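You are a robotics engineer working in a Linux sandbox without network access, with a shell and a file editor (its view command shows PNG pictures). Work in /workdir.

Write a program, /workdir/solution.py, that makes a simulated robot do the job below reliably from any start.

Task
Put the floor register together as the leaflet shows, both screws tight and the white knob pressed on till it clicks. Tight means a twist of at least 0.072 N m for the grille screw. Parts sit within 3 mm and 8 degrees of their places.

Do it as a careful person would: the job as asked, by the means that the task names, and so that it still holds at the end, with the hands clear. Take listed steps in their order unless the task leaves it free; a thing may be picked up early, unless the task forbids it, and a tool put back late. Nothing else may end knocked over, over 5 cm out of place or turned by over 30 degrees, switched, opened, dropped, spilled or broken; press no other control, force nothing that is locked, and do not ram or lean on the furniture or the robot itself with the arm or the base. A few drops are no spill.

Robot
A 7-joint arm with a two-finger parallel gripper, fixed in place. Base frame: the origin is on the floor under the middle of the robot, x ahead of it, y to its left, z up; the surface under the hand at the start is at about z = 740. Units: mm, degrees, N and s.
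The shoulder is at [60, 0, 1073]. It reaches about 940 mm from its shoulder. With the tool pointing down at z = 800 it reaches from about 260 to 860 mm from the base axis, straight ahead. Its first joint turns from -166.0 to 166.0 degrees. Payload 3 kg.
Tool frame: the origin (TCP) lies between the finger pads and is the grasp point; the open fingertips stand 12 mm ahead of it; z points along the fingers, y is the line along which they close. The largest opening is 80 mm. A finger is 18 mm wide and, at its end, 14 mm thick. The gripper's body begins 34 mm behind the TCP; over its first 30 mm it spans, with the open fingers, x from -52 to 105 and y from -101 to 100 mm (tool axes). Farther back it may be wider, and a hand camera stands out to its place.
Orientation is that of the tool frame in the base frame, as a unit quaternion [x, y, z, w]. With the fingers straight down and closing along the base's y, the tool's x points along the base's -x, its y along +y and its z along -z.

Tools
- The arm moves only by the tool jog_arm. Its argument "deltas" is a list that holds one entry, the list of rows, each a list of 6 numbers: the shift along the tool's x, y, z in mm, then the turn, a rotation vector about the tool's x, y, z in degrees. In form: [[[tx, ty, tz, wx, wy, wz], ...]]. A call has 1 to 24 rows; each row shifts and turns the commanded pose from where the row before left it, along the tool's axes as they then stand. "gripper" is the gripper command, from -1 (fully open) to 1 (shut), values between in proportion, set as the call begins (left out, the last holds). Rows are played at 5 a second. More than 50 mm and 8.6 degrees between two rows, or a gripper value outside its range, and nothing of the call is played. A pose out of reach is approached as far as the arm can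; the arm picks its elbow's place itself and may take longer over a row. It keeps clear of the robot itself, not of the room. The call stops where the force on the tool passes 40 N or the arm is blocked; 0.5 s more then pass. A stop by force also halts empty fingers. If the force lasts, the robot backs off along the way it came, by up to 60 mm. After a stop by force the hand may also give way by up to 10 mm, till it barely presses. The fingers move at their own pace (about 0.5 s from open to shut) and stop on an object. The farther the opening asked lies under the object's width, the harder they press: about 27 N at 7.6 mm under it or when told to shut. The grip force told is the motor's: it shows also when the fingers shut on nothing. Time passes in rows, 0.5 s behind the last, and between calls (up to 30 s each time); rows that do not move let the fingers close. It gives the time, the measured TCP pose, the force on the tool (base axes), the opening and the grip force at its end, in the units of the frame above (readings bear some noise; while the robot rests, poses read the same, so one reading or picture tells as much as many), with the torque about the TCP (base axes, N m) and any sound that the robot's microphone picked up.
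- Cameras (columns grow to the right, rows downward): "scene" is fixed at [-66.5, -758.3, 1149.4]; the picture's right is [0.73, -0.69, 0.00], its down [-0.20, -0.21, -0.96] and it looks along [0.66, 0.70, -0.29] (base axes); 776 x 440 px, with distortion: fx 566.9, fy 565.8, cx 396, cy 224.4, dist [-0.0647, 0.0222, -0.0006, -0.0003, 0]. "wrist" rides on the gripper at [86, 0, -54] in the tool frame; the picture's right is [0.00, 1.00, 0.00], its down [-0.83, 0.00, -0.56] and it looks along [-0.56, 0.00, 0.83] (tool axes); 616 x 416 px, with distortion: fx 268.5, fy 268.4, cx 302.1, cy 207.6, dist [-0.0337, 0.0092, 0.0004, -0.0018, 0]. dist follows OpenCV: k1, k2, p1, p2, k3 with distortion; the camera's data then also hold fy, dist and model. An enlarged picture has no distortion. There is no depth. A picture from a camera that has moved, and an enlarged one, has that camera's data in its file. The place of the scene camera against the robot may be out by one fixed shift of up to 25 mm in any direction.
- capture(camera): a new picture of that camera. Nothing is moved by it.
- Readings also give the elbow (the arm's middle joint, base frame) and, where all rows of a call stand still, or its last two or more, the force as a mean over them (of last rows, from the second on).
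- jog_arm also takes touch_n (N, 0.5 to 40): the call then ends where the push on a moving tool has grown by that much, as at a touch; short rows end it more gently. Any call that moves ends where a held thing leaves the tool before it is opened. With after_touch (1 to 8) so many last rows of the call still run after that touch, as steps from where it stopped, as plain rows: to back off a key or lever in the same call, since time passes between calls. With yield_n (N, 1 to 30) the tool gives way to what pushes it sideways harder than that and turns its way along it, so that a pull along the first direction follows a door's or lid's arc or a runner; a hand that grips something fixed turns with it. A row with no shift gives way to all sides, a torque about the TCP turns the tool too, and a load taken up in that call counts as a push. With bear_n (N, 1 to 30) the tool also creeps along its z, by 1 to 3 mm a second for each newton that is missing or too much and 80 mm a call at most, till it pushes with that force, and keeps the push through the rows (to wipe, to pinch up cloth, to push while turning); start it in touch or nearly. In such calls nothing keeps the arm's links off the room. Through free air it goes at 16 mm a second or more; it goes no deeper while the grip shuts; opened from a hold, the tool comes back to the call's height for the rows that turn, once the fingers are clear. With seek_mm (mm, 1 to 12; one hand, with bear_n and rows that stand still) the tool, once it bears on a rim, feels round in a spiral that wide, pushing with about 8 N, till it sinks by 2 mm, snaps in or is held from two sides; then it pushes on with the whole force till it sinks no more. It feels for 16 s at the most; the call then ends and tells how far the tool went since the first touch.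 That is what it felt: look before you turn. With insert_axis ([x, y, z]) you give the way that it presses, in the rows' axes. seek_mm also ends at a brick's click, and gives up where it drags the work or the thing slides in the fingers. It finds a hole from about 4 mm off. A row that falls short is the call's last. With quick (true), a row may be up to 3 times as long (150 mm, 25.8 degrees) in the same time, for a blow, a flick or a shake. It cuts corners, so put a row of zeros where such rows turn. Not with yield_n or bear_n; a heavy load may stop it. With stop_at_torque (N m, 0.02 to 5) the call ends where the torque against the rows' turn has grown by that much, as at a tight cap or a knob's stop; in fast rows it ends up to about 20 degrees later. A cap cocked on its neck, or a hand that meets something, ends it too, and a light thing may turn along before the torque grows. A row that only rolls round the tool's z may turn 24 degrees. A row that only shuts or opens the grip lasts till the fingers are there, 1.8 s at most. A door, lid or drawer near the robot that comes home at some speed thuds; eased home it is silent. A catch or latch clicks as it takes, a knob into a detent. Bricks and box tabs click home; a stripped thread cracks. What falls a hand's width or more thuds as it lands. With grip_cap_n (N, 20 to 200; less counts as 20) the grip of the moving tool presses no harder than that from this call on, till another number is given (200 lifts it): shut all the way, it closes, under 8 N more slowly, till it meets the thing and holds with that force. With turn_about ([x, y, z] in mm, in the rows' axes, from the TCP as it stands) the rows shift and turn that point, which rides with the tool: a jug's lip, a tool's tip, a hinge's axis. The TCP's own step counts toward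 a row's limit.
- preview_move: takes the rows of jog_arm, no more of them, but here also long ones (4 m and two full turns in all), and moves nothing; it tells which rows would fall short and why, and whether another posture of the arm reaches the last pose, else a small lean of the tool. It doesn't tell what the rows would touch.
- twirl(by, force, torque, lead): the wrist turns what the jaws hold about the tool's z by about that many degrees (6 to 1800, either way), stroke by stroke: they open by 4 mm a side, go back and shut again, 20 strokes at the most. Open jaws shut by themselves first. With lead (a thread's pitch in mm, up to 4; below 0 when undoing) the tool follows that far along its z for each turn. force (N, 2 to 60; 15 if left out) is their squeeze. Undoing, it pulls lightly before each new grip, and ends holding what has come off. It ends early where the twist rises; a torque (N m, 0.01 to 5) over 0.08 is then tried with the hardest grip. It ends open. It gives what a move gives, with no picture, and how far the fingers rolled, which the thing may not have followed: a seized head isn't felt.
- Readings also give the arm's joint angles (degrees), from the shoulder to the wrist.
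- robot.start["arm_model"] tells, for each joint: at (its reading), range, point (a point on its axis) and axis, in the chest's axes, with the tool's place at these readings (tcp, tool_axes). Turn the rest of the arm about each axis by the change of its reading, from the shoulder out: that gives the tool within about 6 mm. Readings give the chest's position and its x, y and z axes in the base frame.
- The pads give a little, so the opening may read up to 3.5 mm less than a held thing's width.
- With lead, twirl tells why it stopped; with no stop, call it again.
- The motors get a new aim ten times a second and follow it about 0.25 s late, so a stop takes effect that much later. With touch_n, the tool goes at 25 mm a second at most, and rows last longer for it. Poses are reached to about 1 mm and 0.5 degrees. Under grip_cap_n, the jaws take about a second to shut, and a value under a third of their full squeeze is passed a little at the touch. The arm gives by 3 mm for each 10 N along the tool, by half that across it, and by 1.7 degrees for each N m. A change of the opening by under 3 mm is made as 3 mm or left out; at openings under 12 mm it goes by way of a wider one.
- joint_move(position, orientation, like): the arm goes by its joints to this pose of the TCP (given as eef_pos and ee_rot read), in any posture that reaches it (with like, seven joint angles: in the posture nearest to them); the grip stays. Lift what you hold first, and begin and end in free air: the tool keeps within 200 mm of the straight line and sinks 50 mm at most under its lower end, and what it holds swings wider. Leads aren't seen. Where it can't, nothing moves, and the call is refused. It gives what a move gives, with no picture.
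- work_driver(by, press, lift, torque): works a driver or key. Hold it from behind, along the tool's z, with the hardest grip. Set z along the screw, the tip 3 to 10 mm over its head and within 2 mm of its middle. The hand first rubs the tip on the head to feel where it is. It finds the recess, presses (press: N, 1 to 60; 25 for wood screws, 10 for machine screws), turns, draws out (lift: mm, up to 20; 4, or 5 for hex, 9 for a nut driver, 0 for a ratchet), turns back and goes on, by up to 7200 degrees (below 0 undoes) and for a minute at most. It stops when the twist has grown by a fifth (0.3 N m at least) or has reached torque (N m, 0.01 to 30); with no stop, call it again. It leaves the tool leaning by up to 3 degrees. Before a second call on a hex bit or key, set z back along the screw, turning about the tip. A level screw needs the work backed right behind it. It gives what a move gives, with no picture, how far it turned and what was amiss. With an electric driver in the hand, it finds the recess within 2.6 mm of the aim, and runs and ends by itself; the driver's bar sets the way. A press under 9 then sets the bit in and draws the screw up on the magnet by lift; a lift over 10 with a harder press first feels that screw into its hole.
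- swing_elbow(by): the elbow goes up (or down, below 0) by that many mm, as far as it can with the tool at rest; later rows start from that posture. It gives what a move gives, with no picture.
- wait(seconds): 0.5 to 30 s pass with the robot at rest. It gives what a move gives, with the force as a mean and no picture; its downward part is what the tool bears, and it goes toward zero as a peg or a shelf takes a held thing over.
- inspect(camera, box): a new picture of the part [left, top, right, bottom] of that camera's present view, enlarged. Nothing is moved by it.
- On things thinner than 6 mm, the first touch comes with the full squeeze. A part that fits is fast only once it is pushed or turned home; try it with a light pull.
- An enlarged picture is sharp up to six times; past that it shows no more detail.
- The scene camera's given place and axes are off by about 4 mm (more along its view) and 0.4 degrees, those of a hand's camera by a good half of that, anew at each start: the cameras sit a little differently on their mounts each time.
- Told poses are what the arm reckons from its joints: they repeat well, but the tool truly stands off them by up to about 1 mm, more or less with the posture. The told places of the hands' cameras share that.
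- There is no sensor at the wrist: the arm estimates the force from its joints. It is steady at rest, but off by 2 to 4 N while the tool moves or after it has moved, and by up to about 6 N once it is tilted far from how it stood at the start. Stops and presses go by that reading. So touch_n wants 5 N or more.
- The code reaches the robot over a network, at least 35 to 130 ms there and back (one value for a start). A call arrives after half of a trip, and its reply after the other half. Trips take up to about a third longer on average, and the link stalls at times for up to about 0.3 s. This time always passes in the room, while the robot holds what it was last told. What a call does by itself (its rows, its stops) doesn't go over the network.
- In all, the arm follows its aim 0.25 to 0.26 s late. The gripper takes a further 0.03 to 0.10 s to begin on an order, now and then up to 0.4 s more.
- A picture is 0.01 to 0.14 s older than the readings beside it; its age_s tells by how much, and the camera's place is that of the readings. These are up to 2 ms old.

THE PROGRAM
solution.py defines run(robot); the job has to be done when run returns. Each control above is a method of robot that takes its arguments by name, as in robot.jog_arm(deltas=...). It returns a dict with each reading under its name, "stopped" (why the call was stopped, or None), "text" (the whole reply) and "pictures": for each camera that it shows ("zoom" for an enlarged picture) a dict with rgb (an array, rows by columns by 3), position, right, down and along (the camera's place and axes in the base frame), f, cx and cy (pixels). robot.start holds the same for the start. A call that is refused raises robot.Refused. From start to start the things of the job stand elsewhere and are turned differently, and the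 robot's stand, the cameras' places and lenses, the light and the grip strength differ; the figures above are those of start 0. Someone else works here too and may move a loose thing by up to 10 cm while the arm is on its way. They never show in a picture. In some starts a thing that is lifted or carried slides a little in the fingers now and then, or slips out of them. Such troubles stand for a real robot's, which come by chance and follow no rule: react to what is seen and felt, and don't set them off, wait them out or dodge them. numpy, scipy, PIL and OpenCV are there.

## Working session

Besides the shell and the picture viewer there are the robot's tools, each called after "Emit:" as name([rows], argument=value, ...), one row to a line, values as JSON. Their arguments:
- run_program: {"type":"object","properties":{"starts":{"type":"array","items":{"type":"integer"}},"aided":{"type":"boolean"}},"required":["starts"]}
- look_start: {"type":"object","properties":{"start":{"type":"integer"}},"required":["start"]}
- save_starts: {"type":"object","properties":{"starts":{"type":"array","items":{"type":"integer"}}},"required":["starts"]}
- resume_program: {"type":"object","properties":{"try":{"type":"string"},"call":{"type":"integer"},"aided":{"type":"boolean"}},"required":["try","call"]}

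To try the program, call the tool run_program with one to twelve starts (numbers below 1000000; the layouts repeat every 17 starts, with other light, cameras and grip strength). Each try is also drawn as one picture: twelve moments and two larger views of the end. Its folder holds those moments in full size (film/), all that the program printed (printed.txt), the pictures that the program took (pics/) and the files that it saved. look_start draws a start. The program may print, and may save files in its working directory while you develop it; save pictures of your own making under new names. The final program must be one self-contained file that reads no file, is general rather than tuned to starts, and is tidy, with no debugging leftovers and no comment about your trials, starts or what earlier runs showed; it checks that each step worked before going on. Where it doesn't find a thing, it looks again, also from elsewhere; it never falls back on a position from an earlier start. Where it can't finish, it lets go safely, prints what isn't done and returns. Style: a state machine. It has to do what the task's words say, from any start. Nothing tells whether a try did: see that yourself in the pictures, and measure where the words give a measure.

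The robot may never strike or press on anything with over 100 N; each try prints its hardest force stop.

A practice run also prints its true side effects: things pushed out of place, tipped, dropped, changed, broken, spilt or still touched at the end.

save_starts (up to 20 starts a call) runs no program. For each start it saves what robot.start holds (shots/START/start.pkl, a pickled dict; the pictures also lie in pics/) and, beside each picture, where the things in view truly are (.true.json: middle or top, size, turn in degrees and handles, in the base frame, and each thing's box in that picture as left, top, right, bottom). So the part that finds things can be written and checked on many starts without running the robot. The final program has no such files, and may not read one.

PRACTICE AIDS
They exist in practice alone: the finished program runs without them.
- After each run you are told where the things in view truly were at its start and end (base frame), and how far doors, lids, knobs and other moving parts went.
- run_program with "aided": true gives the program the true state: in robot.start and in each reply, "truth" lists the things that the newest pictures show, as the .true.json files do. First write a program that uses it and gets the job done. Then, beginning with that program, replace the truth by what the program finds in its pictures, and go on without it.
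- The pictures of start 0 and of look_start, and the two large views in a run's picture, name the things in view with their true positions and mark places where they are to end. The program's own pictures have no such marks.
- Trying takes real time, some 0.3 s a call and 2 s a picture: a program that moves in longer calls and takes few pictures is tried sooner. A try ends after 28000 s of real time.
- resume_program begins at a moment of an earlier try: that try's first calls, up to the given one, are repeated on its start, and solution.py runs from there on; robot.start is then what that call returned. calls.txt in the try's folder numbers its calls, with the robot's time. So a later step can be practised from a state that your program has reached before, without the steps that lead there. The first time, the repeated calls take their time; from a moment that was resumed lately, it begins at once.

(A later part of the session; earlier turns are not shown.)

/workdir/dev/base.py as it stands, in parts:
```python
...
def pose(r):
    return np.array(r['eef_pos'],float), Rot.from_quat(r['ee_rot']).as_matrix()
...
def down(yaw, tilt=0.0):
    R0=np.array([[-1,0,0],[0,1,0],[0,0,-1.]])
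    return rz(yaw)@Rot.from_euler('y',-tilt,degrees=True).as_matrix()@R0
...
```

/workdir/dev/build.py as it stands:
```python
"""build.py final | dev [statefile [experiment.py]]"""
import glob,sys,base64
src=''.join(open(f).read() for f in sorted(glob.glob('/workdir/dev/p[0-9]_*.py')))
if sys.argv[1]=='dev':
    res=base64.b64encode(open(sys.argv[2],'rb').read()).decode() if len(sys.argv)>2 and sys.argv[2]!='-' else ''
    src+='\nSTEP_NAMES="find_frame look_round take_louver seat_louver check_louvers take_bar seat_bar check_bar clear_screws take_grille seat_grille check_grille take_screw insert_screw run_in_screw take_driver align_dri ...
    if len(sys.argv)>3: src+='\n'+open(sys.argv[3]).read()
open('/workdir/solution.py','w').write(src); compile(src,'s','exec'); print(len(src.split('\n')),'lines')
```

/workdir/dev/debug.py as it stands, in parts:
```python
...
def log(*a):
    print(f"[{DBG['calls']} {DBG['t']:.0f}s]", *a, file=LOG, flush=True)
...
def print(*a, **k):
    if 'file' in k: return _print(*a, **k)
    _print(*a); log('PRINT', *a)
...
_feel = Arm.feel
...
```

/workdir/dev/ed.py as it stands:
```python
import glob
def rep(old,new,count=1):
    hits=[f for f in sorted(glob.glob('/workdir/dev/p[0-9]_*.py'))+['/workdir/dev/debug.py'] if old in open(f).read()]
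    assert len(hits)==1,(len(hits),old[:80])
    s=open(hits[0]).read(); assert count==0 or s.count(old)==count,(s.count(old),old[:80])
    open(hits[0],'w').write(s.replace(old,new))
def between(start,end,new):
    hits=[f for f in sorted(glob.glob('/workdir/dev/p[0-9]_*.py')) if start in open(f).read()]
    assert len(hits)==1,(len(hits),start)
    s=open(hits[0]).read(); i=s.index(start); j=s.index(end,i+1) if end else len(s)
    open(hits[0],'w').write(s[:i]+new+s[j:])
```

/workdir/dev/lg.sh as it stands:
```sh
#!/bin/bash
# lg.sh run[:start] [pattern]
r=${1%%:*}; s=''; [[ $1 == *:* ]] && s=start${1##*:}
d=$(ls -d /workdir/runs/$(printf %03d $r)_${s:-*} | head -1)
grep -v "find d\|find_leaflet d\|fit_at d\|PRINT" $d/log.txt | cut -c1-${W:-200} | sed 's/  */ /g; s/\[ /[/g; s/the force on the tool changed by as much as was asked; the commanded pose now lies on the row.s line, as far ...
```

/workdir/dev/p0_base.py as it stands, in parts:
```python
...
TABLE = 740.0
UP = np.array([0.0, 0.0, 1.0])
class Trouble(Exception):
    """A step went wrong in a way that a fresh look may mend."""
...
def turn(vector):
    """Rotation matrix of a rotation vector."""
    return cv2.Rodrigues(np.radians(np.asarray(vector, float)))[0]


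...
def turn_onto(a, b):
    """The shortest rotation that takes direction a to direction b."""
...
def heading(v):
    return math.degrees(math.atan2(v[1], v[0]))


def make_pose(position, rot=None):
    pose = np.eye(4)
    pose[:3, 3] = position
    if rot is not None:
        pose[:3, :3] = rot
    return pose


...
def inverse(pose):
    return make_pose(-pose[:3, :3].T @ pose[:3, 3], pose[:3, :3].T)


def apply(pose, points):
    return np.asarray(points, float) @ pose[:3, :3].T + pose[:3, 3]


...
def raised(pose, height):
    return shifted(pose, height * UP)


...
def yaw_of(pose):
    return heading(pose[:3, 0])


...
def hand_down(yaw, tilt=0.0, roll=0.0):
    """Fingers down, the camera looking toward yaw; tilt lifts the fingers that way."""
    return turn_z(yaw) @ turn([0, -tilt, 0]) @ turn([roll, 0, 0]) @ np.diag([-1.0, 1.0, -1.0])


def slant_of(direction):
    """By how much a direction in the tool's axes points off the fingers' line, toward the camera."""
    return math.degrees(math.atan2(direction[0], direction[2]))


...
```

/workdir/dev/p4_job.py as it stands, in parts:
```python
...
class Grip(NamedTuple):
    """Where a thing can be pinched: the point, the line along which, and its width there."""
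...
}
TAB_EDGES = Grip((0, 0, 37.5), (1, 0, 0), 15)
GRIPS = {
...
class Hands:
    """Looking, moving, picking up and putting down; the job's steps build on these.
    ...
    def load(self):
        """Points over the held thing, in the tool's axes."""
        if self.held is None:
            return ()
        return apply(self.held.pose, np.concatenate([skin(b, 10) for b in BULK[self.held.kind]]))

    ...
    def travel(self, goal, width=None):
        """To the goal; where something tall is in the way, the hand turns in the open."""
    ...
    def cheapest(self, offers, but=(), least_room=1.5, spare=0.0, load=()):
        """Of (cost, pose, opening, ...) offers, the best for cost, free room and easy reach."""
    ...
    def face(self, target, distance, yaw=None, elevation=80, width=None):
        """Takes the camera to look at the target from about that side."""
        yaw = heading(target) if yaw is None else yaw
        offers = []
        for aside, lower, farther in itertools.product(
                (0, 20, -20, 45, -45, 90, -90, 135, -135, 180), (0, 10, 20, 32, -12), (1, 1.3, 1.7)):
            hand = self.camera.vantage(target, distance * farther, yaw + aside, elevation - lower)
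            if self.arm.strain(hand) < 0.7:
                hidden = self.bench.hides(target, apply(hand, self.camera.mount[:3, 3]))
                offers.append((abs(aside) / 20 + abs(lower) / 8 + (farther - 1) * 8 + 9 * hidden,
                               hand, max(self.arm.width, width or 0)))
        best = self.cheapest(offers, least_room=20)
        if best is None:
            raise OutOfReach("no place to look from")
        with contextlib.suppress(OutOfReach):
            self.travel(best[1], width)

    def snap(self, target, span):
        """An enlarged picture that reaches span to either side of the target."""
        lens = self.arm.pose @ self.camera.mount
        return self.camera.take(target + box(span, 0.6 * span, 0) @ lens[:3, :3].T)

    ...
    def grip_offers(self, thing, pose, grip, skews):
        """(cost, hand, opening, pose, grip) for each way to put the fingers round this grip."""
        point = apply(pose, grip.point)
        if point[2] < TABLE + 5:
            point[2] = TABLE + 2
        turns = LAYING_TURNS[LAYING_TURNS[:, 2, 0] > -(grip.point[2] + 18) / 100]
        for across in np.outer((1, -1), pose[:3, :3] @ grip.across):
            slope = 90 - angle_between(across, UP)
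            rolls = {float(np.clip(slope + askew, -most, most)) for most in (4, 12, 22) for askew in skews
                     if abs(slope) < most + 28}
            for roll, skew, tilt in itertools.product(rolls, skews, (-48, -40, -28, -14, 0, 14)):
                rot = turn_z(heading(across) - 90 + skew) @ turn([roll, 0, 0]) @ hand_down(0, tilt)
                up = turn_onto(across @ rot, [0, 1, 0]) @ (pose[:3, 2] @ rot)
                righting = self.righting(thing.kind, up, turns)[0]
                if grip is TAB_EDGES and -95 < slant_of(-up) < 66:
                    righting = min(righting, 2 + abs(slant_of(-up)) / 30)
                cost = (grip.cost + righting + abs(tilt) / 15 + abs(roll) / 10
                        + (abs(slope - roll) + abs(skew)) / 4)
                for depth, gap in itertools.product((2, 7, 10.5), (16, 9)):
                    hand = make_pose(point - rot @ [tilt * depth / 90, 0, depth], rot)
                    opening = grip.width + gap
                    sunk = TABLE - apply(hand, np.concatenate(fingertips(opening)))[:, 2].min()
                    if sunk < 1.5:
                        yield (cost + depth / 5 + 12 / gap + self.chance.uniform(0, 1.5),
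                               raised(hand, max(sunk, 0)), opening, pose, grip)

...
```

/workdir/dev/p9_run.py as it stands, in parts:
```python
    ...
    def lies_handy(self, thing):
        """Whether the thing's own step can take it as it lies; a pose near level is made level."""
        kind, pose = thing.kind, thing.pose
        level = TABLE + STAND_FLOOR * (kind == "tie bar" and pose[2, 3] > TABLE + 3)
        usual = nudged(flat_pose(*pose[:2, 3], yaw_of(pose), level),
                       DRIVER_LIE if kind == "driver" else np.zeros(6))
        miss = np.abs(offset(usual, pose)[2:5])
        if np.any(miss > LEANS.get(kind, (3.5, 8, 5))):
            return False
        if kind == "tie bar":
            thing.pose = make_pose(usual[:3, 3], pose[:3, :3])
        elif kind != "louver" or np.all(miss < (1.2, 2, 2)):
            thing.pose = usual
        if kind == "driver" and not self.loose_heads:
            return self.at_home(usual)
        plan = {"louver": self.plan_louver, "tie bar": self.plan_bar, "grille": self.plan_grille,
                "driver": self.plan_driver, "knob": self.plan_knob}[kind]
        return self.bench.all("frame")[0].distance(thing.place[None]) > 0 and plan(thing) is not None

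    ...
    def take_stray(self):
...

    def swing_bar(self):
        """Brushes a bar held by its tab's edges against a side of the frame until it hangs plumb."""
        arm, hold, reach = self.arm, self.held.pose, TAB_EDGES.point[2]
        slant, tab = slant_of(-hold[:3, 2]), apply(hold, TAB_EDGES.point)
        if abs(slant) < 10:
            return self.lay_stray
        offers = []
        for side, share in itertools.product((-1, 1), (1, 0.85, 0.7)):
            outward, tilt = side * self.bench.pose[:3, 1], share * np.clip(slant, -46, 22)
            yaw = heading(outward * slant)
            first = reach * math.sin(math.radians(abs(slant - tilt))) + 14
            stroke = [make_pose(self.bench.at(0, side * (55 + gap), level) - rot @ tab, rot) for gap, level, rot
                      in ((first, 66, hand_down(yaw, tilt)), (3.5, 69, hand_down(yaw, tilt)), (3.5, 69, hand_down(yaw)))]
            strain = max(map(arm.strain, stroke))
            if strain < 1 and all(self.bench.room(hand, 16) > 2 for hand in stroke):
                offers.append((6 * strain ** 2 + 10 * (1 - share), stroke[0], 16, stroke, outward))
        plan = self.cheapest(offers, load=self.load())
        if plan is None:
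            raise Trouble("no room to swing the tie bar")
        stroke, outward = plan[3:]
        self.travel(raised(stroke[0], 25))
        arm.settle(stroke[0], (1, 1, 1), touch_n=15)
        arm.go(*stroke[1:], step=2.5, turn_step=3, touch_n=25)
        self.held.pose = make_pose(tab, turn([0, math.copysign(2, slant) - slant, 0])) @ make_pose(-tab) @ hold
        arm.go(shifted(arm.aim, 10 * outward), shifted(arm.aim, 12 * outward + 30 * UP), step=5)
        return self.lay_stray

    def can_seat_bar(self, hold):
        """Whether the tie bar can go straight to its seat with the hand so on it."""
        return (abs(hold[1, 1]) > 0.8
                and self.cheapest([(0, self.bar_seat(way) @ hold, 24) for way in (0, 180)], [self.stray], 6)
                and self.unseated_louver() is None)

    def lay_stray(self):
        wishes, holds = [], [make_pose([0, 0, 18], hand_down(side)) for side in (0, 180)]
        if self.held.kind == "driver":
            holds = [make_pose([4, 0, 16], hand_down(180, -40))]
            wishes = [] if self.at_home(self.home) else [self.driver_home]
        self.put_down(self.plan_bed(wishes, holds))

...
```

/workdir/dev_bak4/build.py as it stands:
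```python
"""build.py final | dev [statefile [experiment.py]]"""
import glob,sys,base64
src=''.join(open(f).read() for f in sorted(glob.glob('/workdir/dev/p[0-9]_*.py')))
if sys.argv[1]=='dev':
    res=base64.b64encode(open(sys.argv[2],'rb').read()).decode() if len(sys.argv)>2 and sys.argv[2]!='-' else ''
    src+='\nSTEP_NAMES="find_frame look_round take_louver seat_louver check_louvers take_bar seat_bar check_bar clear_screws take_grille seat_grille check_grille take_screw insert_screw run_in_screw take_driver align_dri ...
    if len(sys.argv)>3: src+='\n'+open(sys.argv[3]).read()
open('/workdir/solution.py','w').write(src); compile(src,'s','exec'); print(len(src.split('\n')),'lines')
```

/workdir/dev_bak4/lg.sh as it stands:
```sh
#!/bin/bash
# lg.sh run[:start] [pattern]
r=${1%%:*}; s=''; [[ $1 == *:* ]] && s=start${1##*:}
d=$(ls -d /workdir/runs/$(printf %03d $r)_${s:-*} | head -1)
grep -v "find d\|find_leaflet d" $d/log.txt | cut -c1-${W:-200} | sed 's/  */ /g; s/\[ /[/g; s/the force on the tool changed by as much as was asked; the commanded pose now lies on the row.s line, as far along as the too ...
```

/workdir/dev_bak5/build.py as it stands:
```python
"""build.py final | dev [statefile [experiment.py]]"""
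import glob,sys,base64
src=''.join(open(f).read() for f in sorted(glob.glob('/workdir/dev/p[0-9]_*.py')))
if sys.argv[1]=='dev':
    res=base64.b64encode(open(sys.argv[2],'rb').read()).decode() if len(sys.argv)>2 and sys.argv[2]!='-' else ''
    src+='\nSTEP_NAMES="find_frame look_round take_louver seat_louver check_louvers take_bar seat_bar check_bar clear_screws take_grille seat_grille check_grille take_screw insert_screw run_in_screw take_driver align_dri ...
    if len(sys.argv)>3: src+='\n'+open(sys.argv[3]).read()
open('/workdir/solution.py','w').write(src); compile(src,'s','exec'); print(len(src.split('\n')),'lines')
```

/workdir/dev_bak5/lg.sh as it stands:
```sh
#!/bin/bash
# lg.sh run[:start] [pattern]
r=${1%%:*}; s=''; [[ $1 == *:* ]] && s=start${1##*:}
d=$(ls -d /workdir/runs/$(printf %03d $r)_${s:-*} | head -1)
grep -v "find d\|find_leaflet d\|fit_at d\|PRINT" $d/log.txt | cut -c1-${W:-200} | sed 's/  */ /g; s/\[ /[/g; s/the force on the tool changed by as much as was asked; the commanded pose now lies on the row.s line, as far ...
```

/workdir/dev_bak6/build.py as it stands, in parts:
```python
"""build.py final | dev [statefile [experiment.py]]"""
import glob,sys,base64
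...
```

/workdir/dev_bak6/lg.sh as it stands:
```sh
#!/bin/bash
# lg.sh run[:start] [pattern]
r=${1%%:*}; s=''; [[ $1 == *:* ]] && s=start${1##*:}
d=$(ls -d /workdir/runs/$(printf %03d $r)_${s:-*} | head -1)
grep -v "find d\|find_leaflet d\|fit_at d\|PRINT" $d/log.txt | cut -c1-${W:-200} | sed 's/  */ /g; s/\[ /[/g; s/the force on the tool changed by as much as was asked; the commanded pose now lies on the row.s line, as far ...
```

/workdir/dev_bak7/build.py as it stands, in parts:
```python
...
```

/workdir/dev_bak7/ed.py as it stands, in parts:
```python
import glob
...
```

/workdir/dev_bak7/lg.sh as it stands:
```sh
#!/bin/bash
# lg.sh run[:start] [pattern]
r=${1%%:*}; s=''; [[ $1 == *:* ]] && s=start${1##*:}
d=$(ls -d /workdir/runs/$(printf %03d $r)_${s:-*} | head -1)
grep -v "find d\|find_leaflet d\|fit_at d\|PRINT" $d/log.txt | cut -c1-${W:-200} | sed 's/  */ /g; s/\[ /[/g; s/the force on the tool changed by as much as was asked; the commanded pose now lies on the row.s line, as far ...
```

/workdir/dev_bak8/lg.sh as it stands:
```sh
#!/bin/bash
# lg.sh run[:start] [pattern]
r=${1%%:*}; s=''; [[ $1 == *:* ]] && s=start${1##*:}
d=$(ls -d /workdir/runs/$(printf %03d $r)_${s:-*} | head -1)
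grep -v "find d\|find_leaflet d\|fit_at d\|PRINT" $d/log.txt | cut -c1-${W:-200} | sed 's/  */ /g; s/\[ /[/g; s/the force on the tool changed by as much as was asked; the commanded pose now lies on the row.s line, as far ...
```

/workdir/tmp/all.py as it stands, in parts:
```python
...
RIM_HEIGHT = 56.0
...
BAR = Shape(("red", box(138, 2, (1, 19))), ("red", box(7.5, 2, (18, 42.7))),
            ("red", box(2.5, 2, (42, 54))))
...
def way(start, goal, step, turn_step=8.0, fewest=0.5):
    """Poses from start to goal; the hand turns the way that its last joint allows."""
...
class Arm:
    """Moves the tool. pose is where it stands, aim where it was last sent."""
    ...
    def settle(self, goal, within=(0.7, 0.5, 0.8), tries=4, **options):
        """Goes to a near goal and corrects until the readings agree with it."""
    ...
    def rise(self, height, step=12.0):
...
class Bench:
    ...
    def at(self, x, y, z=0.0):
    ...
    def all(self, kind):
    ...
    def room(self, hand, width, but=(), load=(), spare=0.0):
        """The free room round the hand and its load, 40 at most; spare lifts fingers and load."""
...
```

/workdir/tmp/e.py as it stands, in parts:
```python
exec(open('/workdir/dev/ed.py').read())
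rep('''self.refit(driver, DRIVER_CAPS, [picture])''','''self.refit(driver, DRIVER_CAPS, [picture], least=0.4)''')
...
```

```bash
cd /workdir && W=210 dev/lg.sh 54 "" | grep -v "fit#" | head -64
```

```text
[207 0s] STEP take_stray
[207 0s] STEP push_stray
[209 362s] feel [-0. -0. -39.] False h 30.7 aim [-0.99 1.03 -0.31] F [0.9, 1.9, -0.1]
[210 364s] feel [-0. -0. -6.] False h 25.0 aim [-1.06 1.34 -0.01] F [1.2, 1.4, 0.2]
[211 369s] feel [-58.02 -33.5 0. ] False h 25.4 aim [-0.55 0.71 0.4 ] F [1.8, -0.7, -1.2]
[212 372s] STEP find_stray
[230 400s] SEARCH tie bar [267.78 20.61 5.49] -> (array([268.32, 19.99, -0.32]), 'x', array([-0.46, -0.89, 0. ]), 'z', array([-0.89, 0.46, 0. ])) []
[230 400s] STEP take_stray
[233 413s] feel [-0. -0. -36.] False h 26.6 aim [1.14 -0.32 -0.52] F [2.3, -0.8, 0.0]
[235 415s] settle 2 miss [-0.49 -0.16 0.31 -0.11 0.1 0.16] aim [0.53 -0.44 -0.13] j [-17. 31. 2. 127. 34. 23. 70.]
[236 418s] jog_arm {'touch_n': 6} -> stopped in row 11: touch [580.7 -137.1 75
[236 418s] feel [-0. -0. -16.5] True h 13.2 aim [0. 0. 0.] F [1.9, -0.7, 1.1]
[237 420s] grip 0 -> 15.5 36.6
[238 422s] STEP swing_bar
[242 433s] settle 2 miss [-0.05 -0.23 -0.13 0.09 0.1 -0.07] aim [-0.03 -1.26 0.1 ] j [-3. 29. 13. 122. 2. 75. 11.]
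[245 444s] STEP lay_stray
[247 450s] feel [-0. -0. -17.] False h 58.8 aim [2.2 0.93 0.09] F [1.7, 0.6, -3.3]
[248 451s] jog_arm {'touch_n': 6} -> stopped in row 3: touch [465.4 319.8 798.4]
[248 451s] feel [-0. -0. -16.] True h 58.4 aim [0. 0. 0.] F [1.3, 0.9, -1.4]
[249 452s] grip 17.4 -> 17.5 0.1
[251 455s] STEP find_stray
[269 483s] SEARCH tie bar [-222.24 -78.75 7.62] -> (array([-217.1 , -78.5 , 1.83]), 'x', array([0.01, 1. , -0. ]), 'z', array([1. , -0.01, -0.06])) []
[269 483s] STEP take_stray
[273 499s] feel [-0. -0. -36.] False h 28.0 aim [-0.68 0.5 0.14] F [-0.4, -0.7, -2.2]
[275 502s] settle 2 miss [-0.36 0.21 -0.25 0.12 0.18 -0.14] aim [-1.12 0.62 -0.59] j [22. 34. 18. 121. -40. 54. -19.]
[276 504s] jog_arm {'touch_n': 6} -> stopped in row 11: touch [465.8 280.4 754.4
[276 504s] feel [-0. -0. -16.5] True h 14.4 aim [0. 0. 0.] F [-0.1, -1.3, 0.5]
[277 506s] grip 0 -> 15.3 36.8
[278 508s] STEP swing_bar
[280 515s] settle 1 miss [-0.76 -0.61 0.6 -0.25 0.1 0.16] aim [-0.76 -0.61 0.6 ] j [4. 27. 7. 123. 5. 75. 8.]
[283 527s] STEP lay_stray
[285 534s] feel [-0. -0. -17.] False h 60.9 aim [0.15 0.46 1.63] F [1.3, -0.7, -1.7]
[286 537s] feel [-0. -0. -16.] False h 44.3 aim [1.27 -0.04 1.07] F [1.2, 1.6, -2.4]
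[287 538s] jog_arm {'gripper': 0.3225} -> None thud [599.5 315.1 784.3] F [1.3 1.2 -0.4] w 27.2 
[287 538s] grip 27.1 -> 27.2 0.0
[289 541s] STEP find_stray
[307 568s] SEARCH tie bar [-221.29 55.17 -6.98] -> (array([-255.07, 55.53, 0.03]), 'x', array([-0.01, -1. , 0. ]), 'z', array([1. , -0.01, 0.06])) []
[307 568s] STEP take_stray
[311 584s] feel [-0. -0. -36.] False h 28.2 aim [0.77 0.3 1.05] F [1.8, -0.1, -1.4]
[313 586s] settle 2 miss [-0.16 -0.18 0.61 0.02 -0.13 0.15] aim [0.55 0.03 1.45] j [22. 44. 12. 100. -27. 48. -38.]
[314 589s] jog_arm {'touch_n': 6} -> stopped in row 11: touch [599.6 318.1 753.2
[314 589s] feel [-0. -0. -16.5] True h 13.2 aim [0. 0. 0.] F [1.0, 1.1, -0.3]
[315 590s] grip 0 -> 15.5 36.6
[316 593s] STEP swing_bar
[323 607s] settle 5 miss [-0.22 0.47 -0.52 -0.09 -0.16 0.35] aim [-0.34 -0.14 -2.06] j [10. 29. 1. 121. 8. 76. 6.]
[326 617s] STEP lay_stray
[328 624s] feel [-0. -0. -17.] False h 57.9 aim [-0.1 -0.65 1.4 ] F [0.5, 0.7, -0.6]
[329 625s] jog_arm {'touch_n': 6} -> stopped in row 3: touch [463.7 318.3 797.9]
[329 625s] feel [-0. -0. -16.] True h 57.9 aim [0. 0. 0.] F [1.1, -0.2, -0.6]
[330 626s] grip 17.4 -> 17.5 0.0
[332 629s] STEP find_stray
[350 657s] SEARCH tie bar [-220.26 -80.71 9.4 ] -> (array([-215.12, -80.57, -1.88]), 'x', array([0., 1., -0.]), 'z', array([0.98, -0. , 0.19])) []
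[350 657s] STEP take_stray
[354 672s] feel [-0. -0. -36.] False h 29.7 aim [-0.41 0.71 -0.69] F [2.8, -0.6, 0.4]
[356 674s] settle 2 miss [0.36 0.1 0.17 -0.35 0.16 0.06] aim [-0.15 0.8 -0.35] j [34. 32. 6. 122. -33. 50. -23.]
[357 677s] feel [-0. -0. -14.] False h 16.4 aim [0.24 1. 0.2 ] F [1.1, -0.1, 0.0]
[358 678s] grip 0 -> 15.1 37.3
[359 681s] STEP swing_bar
[360 685s] jog_arm {} -> stopped in row 20: the held thing left the tool; the commanded pose is now the measured one [449.1 107.8 852.1] F [1.1 -2.2 1.4] w 0.0 
[360 685s] TROUBLE swing_bar the arm stopped: stopped in row 20: the held thing left the tool; the commanded pose is now the measured one
[362 689s] STEP find_stray
[380 719s] SEARCH tie bar [-10.07 -67.85 84.83] -> (array([-13.65, -77.24, 16.04]), 'x', array([1. , 0.07, -0. ]), 'z', array([0.07, -0.99, -0.08])) []
[380 719s] STEP take_stray
[383 728s] feel [-0. -0. -36.] False h 36.9 aim [0.37 -1.32 -0.7 ] F [1.1, -0.2, -1.2]
```

View /workdir/runs/054_start197/film.png

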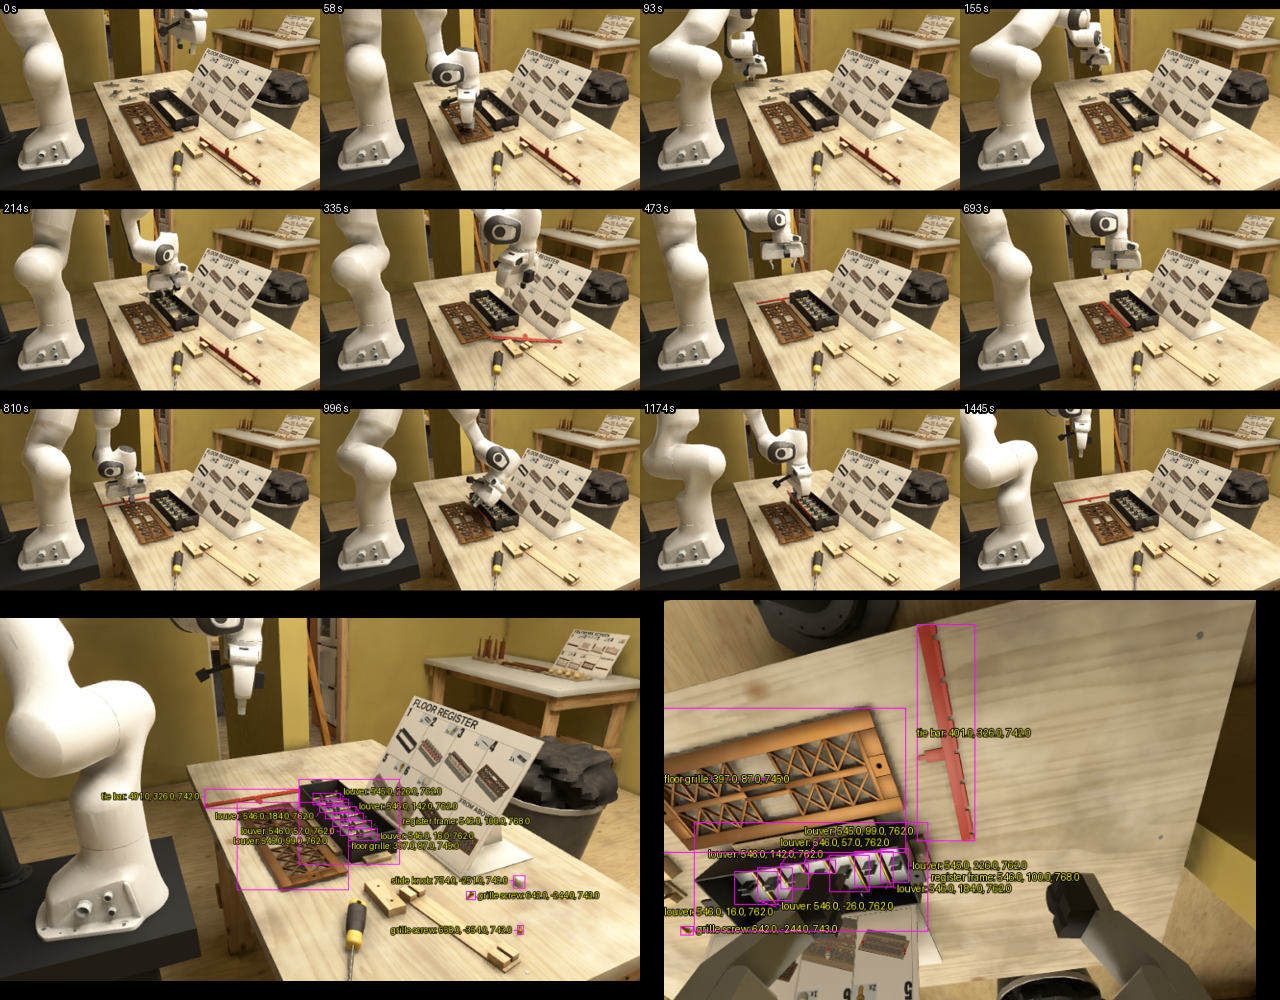

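```bash
cd /workdir && cat > dev/x1.py <<'EOF'
def shots(job, name):
    r = job.robot.capture(camera='wrist'); cv2.imwrite(f'w_{name}.png', r['pictures']['wrist']['rgb'][..., ::-1])
    log('SHOT', name, 'w', job.arm.width, 'F', job.arm.reply['ft_force'], 'T', job.arm.reply['torque'], apply(inverse(job.bench.pose), job.arm.pose[:3, 3]))
def experiment(job):
    arm = job.arm; _go = Arm.go; n = [0]
    shots(job, 'a0')
    def go(s, *goals, **k):
        if k.get('step') == 2.5:
            shots(job, 'a1')
            poses = way(s.aim, goals[0], 8) + way(goals[0], goals[1], 100, 16)
            for i, p in enumerate(poses):
                _go(s, p, **k); shots(job, f'b{i}')
        else: _go(s, *goals, **k)
    Arm.go = go
    job.swing_bar(); shots(job, 'c')
    log(job.held.pose)
EOF
python3 dev/build.py dev runs/054_start197/state278.pkl dev/x1.py; grep -c . runs/054_start197/calls.txt; sed -n 276,280p runs/054_start197/calls.txt
```

```text
2839 lines
719
276 504.3 s jog_arm
277 505.6 s jog_arm
278 508.0 s jog_arm
279 513.5 s jog_arm
280 515.4 s jog_arm
```

Emit:
resume_program(try="054_start197", call=278)

```text
start 197: the program ran to its end; ended at 536 s after 24 calls; force stops 0; side effects: fr bar is still touched; picture: runs/055_start197/film.png
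truly, at the start (base frame, mm): louver middle [402.0, 328.0, 750.0], turned -83.0 degrees; louver middle [481.0, 446.0, 750.0], turned -88.0 degrees; louver middle [524.0, 583.0, 750.0], turned -133.0 degrees; louver middle [352.0, 441.0, 750.0], turned 143.0 degrees; louver middle [511.0, 342.0, 750.0], turned 25.0 degrees; louver middle [362.0, 583.0, 750.0], turned 64.0 degrees; louver middle [643.0, 354.0, 750.0], turned -156.0 degrees; tie bar middle [566.0, -289.0, 772.0], turned -81.0 degrees; floor grille middle [397.0, 87.0, 745.0], turned -90.0 degrees; grille screw middle [642.0, -244.0, 743.0], turned -99.0 degrees; grille screw middle [658.0, -354.0, 743.0], turned -17.0 degrees; slide knob middle [754.0, -251.0, 749.0], turned -102.0 degrees; leaflet middle [753.0, 15.0, 873.0], turned -89.0 degrees; register frame middle [545.0, 100.0, 768.0], turned -90.0 degrees; screw block middle [490.0, -190.0, 749.0], turned -90.0 degrees; slotted block middle [566.0, -289.0, 749.0], turned -81.0 degrees
truly, at the end (base frame, mm): louver middle [546.0, 142.0, 762.0], turned -90.0 degrees; louver middle [545.0, 226.0, 762.0], turned -90.0 degrees; louver middle [545.0, 184.0, 762.0], turned -90.0 degrees; louver middle [545.0, -26.0, 762.0], turned -90.0 degrees; louver middle [545.0, 57.0, 762.0], turned -90.0 degrees; louver middle [545.0, 16.0, 762.0], turned -90.0 degrees; louver middle [545.0, 99.0, 762.0], turned -90.0 degrees; tie bar middle [484.0, 101.0, 847.0], turned 90.0 degrees; floor grille middle [397.0, 87.0, 745.0], turned -90.0 degrees; grille screw middle [642.0, -244.0, 743.0], turned -99.0 degrees; grille screw middle [658.0, -354.0, 743.0], turned -17.0 degrees; slide knob middle [754.0, -251.0, 749.0], turned -102.0 degrees; register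 frame middle [545.0, 100.0, 768.0], turned -90.0 degrees; leaflet middle [753.0, 15.0, 873.0], turned -89.0 degrees; screw block middle [490.0, -190.0, 749.0], turned -90.0 degrees; cross screwdriver middle [380.0, -284.0, 755.0], turned -120.0 degrees
calls 302 pics 12 sim 536s real 39s cpu 1s
```

```bash
cd /workdir && W=170 dev/lg.sh 55 "" | head -30; python3 -c "
import cv2,glob,numpy as np
fs=sorted(glob.glob('runs/055_start197/w_*.png')); ims=[]
for f in fs:
    a=cv2.imread(f)[120:416,100:516].copy(); cv2.putText(a,f[-6:-4],(5,20),0,0.7,(255,0,255),2); ims.append(a)
while len(ims)%4: ims.append(ims[0]*0)
cv2.imwrite('tmp/a.png',np.vstack([np.hstack(ims[i:i+4]) for i in range(0,len(ims),4)]))"
```

```text
[279 0s] SHOT a0 w 15.3 F [2.1, -1.1, -3.0] T [-0.2, 0.17, -0.41] [-181.26 -79.06 39.9 ]
[279 0s] STEP swing_bar
[281 516s] settle 1 miss [-0.62 -0.81 0.47 -0.31 0.21 0.01] aim [-0.62 -0.81 0.47] j [4. 27. 7. 123. 5. 75. 8.]
[282 516s] SHOT a1 w 15.3 F [1.0, -1.0, -1.6] T [0.01, 0.24, -0.17] [-0.81 -99.52 80.3 ]
[284 517s] SHOT b0 w 15.3 F [0.7, -1.8, -0.9] T [0.03, 0.26, -0.37] [-0.73 -91.42 80.8 ]
[286 519s] SHOT b1 w 15.3 F [0.5, -0.3, 0.1] T [-0.11, 0.16, -0.25] [-0.95 -83.72 81.4 ]
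[288 521s] SHOT b2 w 15.3 F [-0.9, -0.1, -3.3] T [-0.03, 0.22, -0.43] [-1.17 -75.82 82. ]
[290 523s] SHOT b3 w 15.3 F [0.5, 0.9, -3.1] T [-0.23, 0.32, -0.23] [-0.59 -67.32 82.4 ]
[292 525s] SHOT b4 w 15.3 F [-0.1, -1.3, -1.9] T [0.01, 0.17, -0.33] [-0.71 -60.22 82.8 ]
[294 527s] SHOT b5 w 15.3 F [-0.3, -0.9, -2.3] T [-0.2, 0.17, -0.37] [-1.13 -51.92 82.9 ]
[296 529s] SHOT b6 w 15.3 F [-0.7, -0.5, -2.6] T [0.05, 0.22, -0.33] [-0.62 -55.92 83.1 ]
[298 531s] SHOT b7 w 15.1 F [2.3, -1.0, -2.2] T [0.15, 0.46, -0.18] [-1.01 -59.82 83.6 ]
[300 533s] SHOT b8 w 15.1 F [-1.0, -1.2, -3.9] T [-0.08, 0.07, -0.19] [-0.9 -62.82 83.2 ]
[302 536s] SHOT c w 15.1 F [0.8, 0.8, -3.7] T [-0.17, 0.18, -0.37] [-0.87 -75.12 113.2 ]
[302 536s] [[-0. -1. 0.03 -7. ]
 [-1. 0. -0. 0. ]
 [0. -0.03 -1. 51.06]
 [0. 0. 0. 1. ]]
```

View /workdir/tmp/a.png

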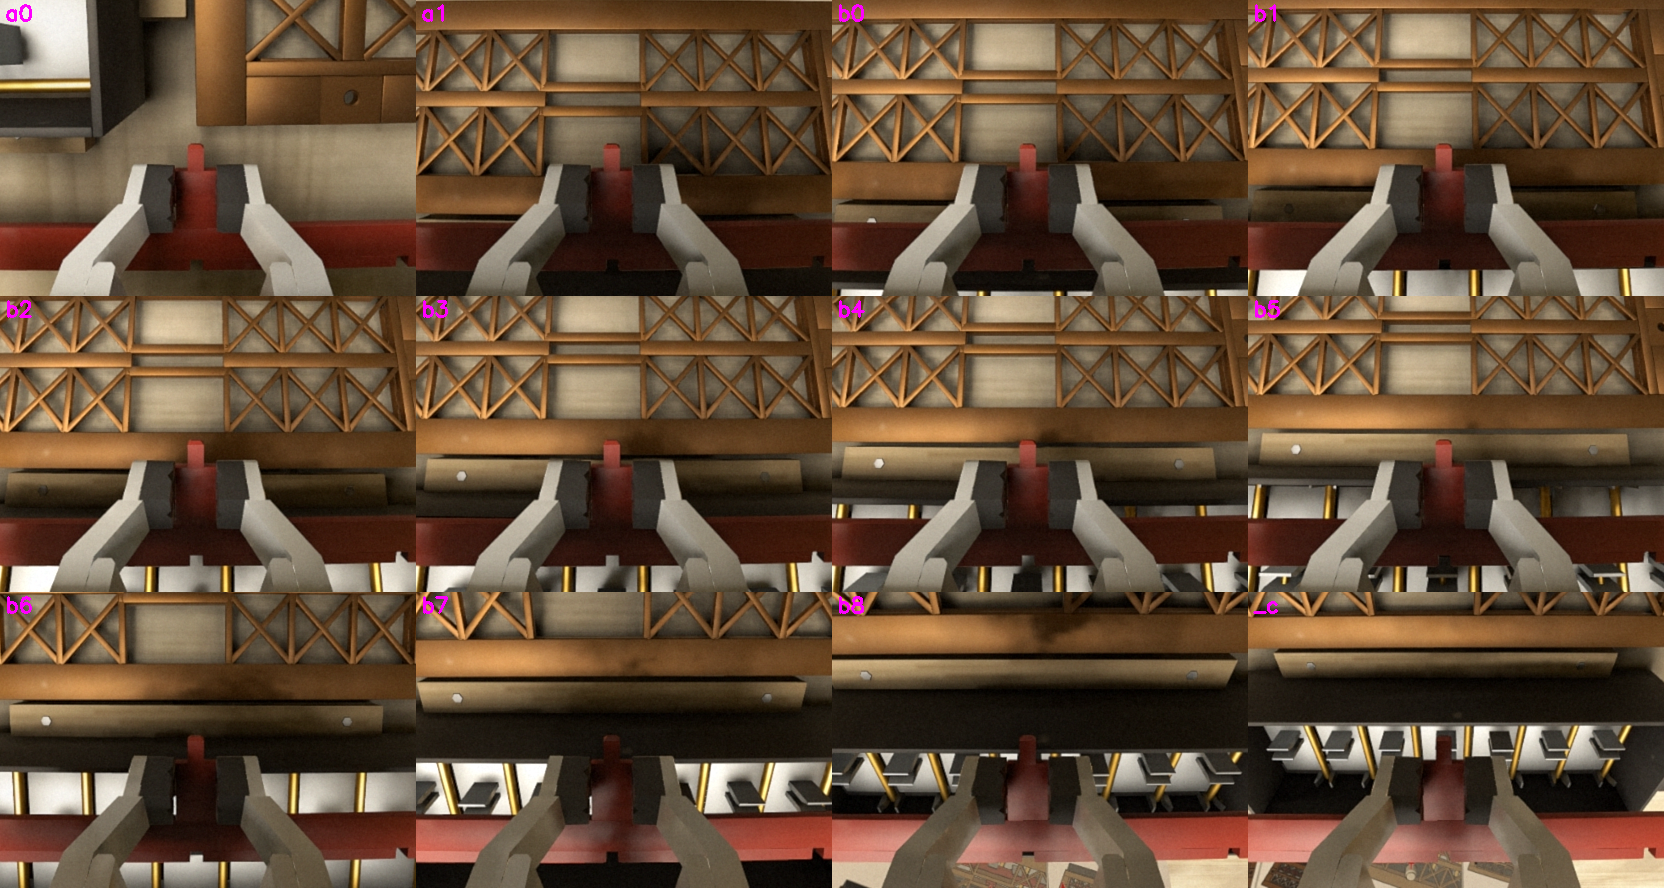

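```bash
cd /workdir && cat > tmp/e1.py <<'EOF'
exec(open('/workdir/dev/ed.py').read())
rep('TAB_EDGES = Grip((0, 0, 37.5), (1, 0, 0), 15)','TAB_EDGES = Grip((0, 0, 31), (1, 0, 0), 15)')
rep('''        if point[2] < TABLE + 5:
            point[2] = TABLE + 2
''','')
rep('''                if grip is TAB_EDGES and -95 < slant_of(-up) < 66:
                    righting = min(righting, 2 + abs(slant_of(-up)) / 30)
''','''                if grip is TAB_EDGES:
                    if not -108 < slant_of(-up) < 80:
                        continue
                    righting = min(righting, 2 + abs(slant_of(-up)) / 15)
''')
rep('''        kind, pose = thing.kind, thing.pose
        level =''','''        kind, pose = thing.kind, thing.pose
        if kind == "tie bar" and abs(pose[2, 1]) > 0.95 and apply(pose, BAR.middle)[2] < TABLE + 6:
            rot = turn_onto(pose[:3, 1], np.sign(pose[2, 1]) * UP) @ pose[:3, :3]
            thing.pose = make_pose(np.r_[apply(pose, BAR.middle)[:2], TABLE + 2] - rot @ BAR.middle, rot)
            return False
        level =''')
between('''        offers = []
        for side, share in itertools''','''        plan = self.cheapest(offers, load=self.load())
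''','''        offers = []
        for side, share, foot in itertools.product((-1, 1), (1, 0.85, 0.7), (36, 43)):
            outward, tilt = side * self.bench.pose[:3, 1], share * np.clip(slant, -46, 22)
            yaw, leans = heading(outward * slant), np.radians(np.linspace(abs(slant - tilt), 6.5, 4))
            arc = np.c_[reach * np.sin(leans), foot + reach * np.cos(leans), np.full(4, tilt)]
            stroke = [make_pose(self.bench.at(0, side * (55 + gap), level) - hand_down(yaw, tilt) @ tab,
                                hand_down(yaw, tilt))
                      for gap, level, tilt in (arc[0] + [12, 0, 0], *arc, arc[-1] * [1, 1, 0])]
            strain = max(map(arm.strain, stroke))
            if strain < 1 and all(self.bench.room(hand, 16) > 2 for hand in stroke):
                offers.append((6 * strain ** 2 + 10 * (1 - share) + foot / 7, stroke[0], 16, stroke, outward))
''')
EOF
python3 tmp/e1.py && cat > dev/x1.py <<'EOF'
def shots(job, name):
    r = job.robot.capture(camera='wrist'); cv2.imwrite(f'w_{name}.png', r['pictures']['wrist']['rgb'][..., ::-1])
    log('SHOT', name, 'w', job.arm.width, 'F', job.arm.reply['ft_force'], 'T', job.arm.reply['torque'], apply(inverse(job.bench.pose), job.arm.pose[:3, 3]))
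def experiment(job):
    arm = job.arm; _go = Arm.go; n = [0]
    job.lies_handy(job.stray); job.take_stray(); log(job.held.pose)
    shots(job, 'a0')
    def go(s, *goals, **k):
        if k.get('step') == 2.5:
            shots(job, 'a1')
            poses = list(goals[:-1]) + way(goals[-2], goals[-1], 100, 16)
            for i, p in enumerate(poses):
                _go(s, p, **k); shots(job, f'b{i}')
        else: _go(s, *goals, **k)
    Arm.go = go
    job.swing_bar(); shots(job, 'c')
    log(job.held.pose)
    job.lay_stray(); shots(job, 'd')
EOF
python3 dev/build.py dev runs/054_start197/state269.pkl dev/x1.py; python3 - <<'EOF'
exec(open('/workdir/dev/t.py').read())
print(BAR.middle)
EOF
```

```text
2846 lines
[ 0.   0.  27.5]
```

Emit:
resume_program(try="054_start197", call=269)

```text
start 197: the program ran to its end; ended at 517 s after 20 calls; force stops 0; side effects: none; picture: runs/056_start197/film.png
truly, at the start (base frame, mm): louver middle [402.0, 328.0, 750.0], turned -83.0 degrees; louver middle [481.0, 446.0, 750.0], turned -88.0 degrees; louver middle [524.0, 583.0, 750.0], turned -133.0 degrees; louver middle [352.0, 441.0, 750.0], turned 143.0 degrees; louver middle [511.0, 342.0, 750.0], turned 25.0 degrees; louver middle [362.0, 583.0, 750.0], turned 64.0 degrees; louver middle [643.0, 354.0, 750.0], turned -156.0 degrees; tie bar middle [566.0, -289.0, 772.0], turned -81.0 degrees; floor grille middle [397.0, 87.0, 745.0], turned -90.0 degrees; grille screw middle [642.0, -244.0, 743.0], turned -99.0 degrees; grille screw middle [658.0, -354.0, 743.0], turned -17.0 degrees; slide knob middle [754.0, -251.0, 749.0], turned -102.0 degrees; leaflet middle [753.0, 15.0, 873.0], turned -89.0 degrees; register frame middle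 [545.0, 100.0, 768.0], turned -90.0 degrees; screw block middle [490.0, -190.0, 749.0], turned -90.0 degrees; slotted block middle [566.0, -289.0, 749.0], turned -81.0 degrees
truly, at the end (base frame, mm): louver middle [546.0, 142.0, 762.0], turned -90.0 degrees; louver middle [545.0, 226.0, 762.0], turned -90.0 degrees; louver middle [545.0, 184.0, 762.0], turned -90.0 degrees; louver middle [546.0, -26.0, 762.0], turned -90.0 degrees; louver middle [546.0, 58.0, 762.0], turned -90.0 degrees; louver middle [546.0, 16.0, 762.0], turned -90.0 degrees; louver middle [545.0, 99.0, 762.0], turned -90.0 degrees; tie bar middle [440.0, 103.0, 753.0], turned 90.0 degrees; floor grille middle [397.0, 87.0, 745.0], turned -90.0 degrees; grille screw middle [642.0, -244.0, 743.0], turned -99.0 degrees; grille screw middle [658.0, -354.0, 743.0], turned -17.0 degrees; slide knob middle [754.0, -251.0, 749.0], turned -102.0 degrees; register frame middle [545.0, 100.0, 768.0], turned -90.0 degrees; leaflet middle [753.0, 15.0, 873.0], turned -89.0 degrees; screw block middle [490.0, -190.0, 749.0], turned -90.0 degrees; cross screwdriver middle [380.0, -284.0, 755.0], turned -120.0 degrees
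Traceback (most recent call last):
  File "solution.py", line 2814, in run
    if 'experiment' in globals(): experiment(job)
                                  ~~~~~~~~~~^^^^^
  File "solution.py", line 2843, in experiment
    job.swing_bar(); shots(job, 'c')
    ~~~~~~~~~~~~~^^
  File "solution.py", line 2795, in step
    try: return f(job)
                ~^^^^^
  File "solution.py", line 2551, in swing_bar
    arm.go(*stroke[1:], step=2.5, turn_step=3, touch_n=25)
    ~~~~~~^^^^^^^^^^^^^^^^^^^^^^^^^^^^^^^^^^^^^^^^^^^^^^^^
  File "solution.py", line 2840, in go
    _go(s, p, **k); shots(job, f'b{i}')
    ~~~^^^^^^^^^^^
  File "solution.py", line 709, in go
    raise Trouble(f"the arm stopped: {stopped}")
<run_path>.Trouble: the arm stopped: stopped in row 4: the held thing left the tool; the commanded pose is now the measured one

calls 289 pics 4 sim 517s real 37s cpu 1s
```

```bash
cd /workdir && cat > dev/shots.sh <<'EOF'
#!/bin/bash
python3 -c "
import cv2,glob,numpy as np
fs=sorted(glob.glob('/workdir/runs/$(printf %03d $1)_start*/w_*.png')); ims=[]
for f in fs:
    a=cv2.imread(f)[120:416,130:486].copy(); cv2.putText(a,f[-6:-4],(5,20),0,0.7,(255,0,255),2); ims.append(a)
while len(ims)%4: ims.append(ims[0]*0)
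cv2.imwrite('/workdir/tmp/a.png',np.vstack([np.hstack(ims[i:i+4]) for i in range(0,len(ims),4)]))"
EOF
chmod +x dev/shots.sh; dev/shots.sh 56; W=150 dev/lg.sh 56 "" | head -40
```

```text
[269 0s] STEP take_stray
[272 492s] feel [-0. -0. -36.] False h 27.0 aim [-0.54 0.49 -0.43] F [1.4, 0.0, -2.2]
[276 497s] settle 4 miss [0.09 0.18 0.34 -0.09 0.19 0.28] aim [-0.45 -0.06 -0.37] j [18. 30. 18. 128. -36. 36. -24.]
[277 500s] jog_arm {'touch_n': 6} -> stopped in row 11: the force on the tool changed by as much as was asked; the commanded pose now lies on the 
[277 500s] feel [-0. -0. -16.5] True h 13.5 aim [0. 0. 0.] F [-0.6, -0.3, -1.1]
[278 501s] grip 0 -> 15.5 36.7
[279 504s] [[0. 0.24 0.97 -31.85]
 [-1. 0. 0. -0. ]
 [-0. -0.97 0.24 4.01]
 [0. 0. 0. 1. ]]
[280 504s] SHOT a0 w 15.5 F [2.1, -1.7, -2.8] T [-0.02, 0.35, -0.25] [-186.97 -78.38 38.1 ]
[280 504s] STEP swing_bar
[283 512s] settle 2 miss [0.15 0.05 0.3 0.03 0.1 -0.22] aim [-1.16 0.02 -0.2 ] j [3. 31. 7. 120. 5. 75. 8.]
[284 512s] SHOT a1 w 15.5 F [3.2, 1.0, -1.2] T [-0.09, 0.42, -0.05] [0.05 -85.92 61.8 ]
[286 514s] SHOT b0 w 15.5 F [0.6, -0.9, -1.5] T [-0.06, 0.19, -0.22] [-0.37 -75.02 62. ]
[288 516s] SHOT b1 w 15.5 F [-3.9, -0.1, -5.2] T [-0.02, 0.57, -0.41] [-0.18 -71.62 68.3 ]
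[289 517s] jog_arm {'touch_n': 25} -> stopped in row 4: the held thing left the tool; the commanded pose is now the measured one [481.4 99.6 813
[289 517s] TROUBLE swing_bar the arm stopped: stopped in row 4: the held thing left the tool; the commanded pose is now the measured one
[289 517s] Traceback (most recent call last):
 File "solution.py", line 2814, in run
 if 'experiment' in globals(): experiment(job)
 ~~~~~~~~~~^^^^^
 File "solution.py", line 2843, in experiment
 job.swing_bar(); shots(job, 'c')
 ~~~~~~~~~~~~~^^
 File "solution.py", line 2795, in step
 try: return f(job)
 ~^^^^^
 File "solution.py", line 2551, in swing_bar
 arm.go(*stroke[1:], step=2.5, turn_step=3, touch_n=25)
 ~~~~~~^^^^^^^^^^^^^^^^^^^^^^^^^^^^^^^^^^^^^^^^^^^^^^^^
 File "solution.py", line 2840, in go
 _go(s, p, **k); shots(job, f'b{i}')
 ~~~^^^^^^^^^^^
 File "solution.py", line 709, in go
 raise Trouble(f"the arm stopped: {stopped}")
<run_path>.Trouble: the arm stopped: stopped in row 4: the held thing left the tool; the commanded pose is now the measured one
```

View /workdir/tmp/a.png

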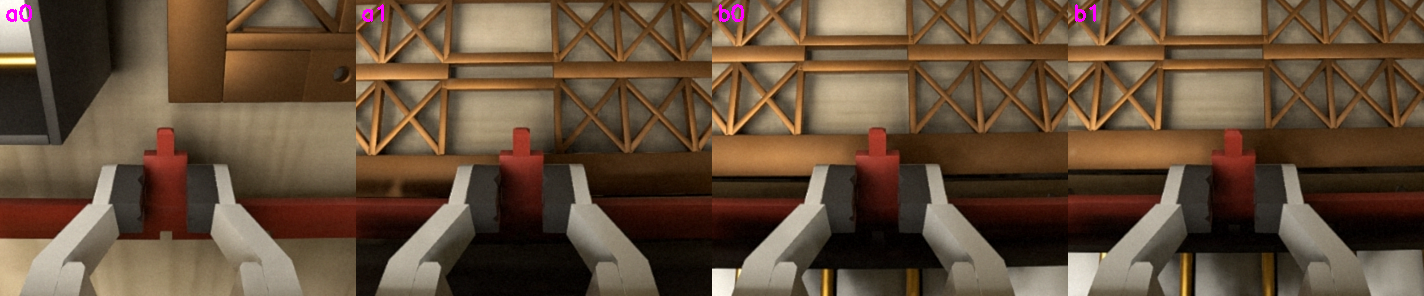

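```bash
cd /workdir && cat > tmp/e1.py <<'EOF'
exec(open('/workdir/dev/ed.py').read())
rep('''                if grip is TAB_EDGES:
                    if not -108 < slant_of(-up) < 80:
                        continue
                    righting = min(righting, 2 + abs(slant_of(-up)) / 15)
''','''                if grip is TAB_EDGES and -108 < slant_of(-up) < -46:
                    righting = 3
''')
between('''    def swing_bar(self):''','''    def can_seat_bar(self, hold):''','''    def swing_bar(self):
        """Presses the stem of a bar that is held flat onto the frame's rim, so that its foot swings down."""
        arm, hold = self.arm, self.held.pose
        slant, pivot, swung = slant_of(-hold[:3, 2]), np.array([-7, 0, 10.5]), -42
        if slant > -46:
            return self.lay_stray
        hands = [make_pose(self.bench.at(0, side * 65.5, RIM_HEIGHT - 7),
                           hand_down(yaw_of(self.bench.pose) + 90 * side)) for side in (-1, 1)]
        plan = self.cheapest([(self.chance.uniform(0, 2), hand, 16) for hand in hands], least_room=0.5)
        if plan is None:
            raise Trouble("no room to swing the tie bar")
        self.travel(raised(plan[1], 45))
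        arm.settle(raised(plan[1], 30), (0.5, 1, 1), touch_n=15)
        arm.feel(-30 * UP, 30, step=2)
        self.held.pose = make_pose(pivot, turn([0, swung - slant, 0])) @ make_pose(-pivot) @ hold
        arm.rise(45, step=5)
        return self.lay_stray

''')
EOF
python3 tmp/e1.py && cat > dev/x1.py <<'EOF'
def shots(job, name):
    r = job.robot.capture(camera='wrist'); cv2.imwrite(f'w_{name}.png', r['pictures']['wrist']['rgb'][..., ::-1])
    log('SHOT', name, 'w', job.arm.width, 'F', job.arm.reply['ft_force'], 'T', job.arm.reply['torque'], apply(inverse(job.bench.pose), job.arm.pose[:3, 3]))
def experiment(job):
    arm = job.arm; _feel = Arm.feel; n = [0]
    job.lies_handy(job.stray); job.take_stray(); log(job.held.pose)
    shots(job, 'a0')
    def feel(s, shift, force=8, step=1.5):
        if force == 30:
            shots(job, 'a1')
            for i in range(5):
                _feel(s, shift / 5, force, step); shots(job, f'b{i}')
        else: return _feel(s, shift, force, step)
    Arm.feel = feel
    job.swing_bar(); shots(job, 'c0')
    log(job.held.pose)
    _let = Hands.let_go
    def let_go(s, *a):
        shots(job, 'c1'); s.snap(apply(arm.pose @ s.held.pose, [0, 0, 25]), 45); _let(s, *a)
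    Hands.let_go = let_go
    job.lay_stray(); shots(job, 'd0')
EOF
python3 dev/build.py dev runs/054_start197/state269.pkl dev/x1.py
```

```text
2837 lines
```

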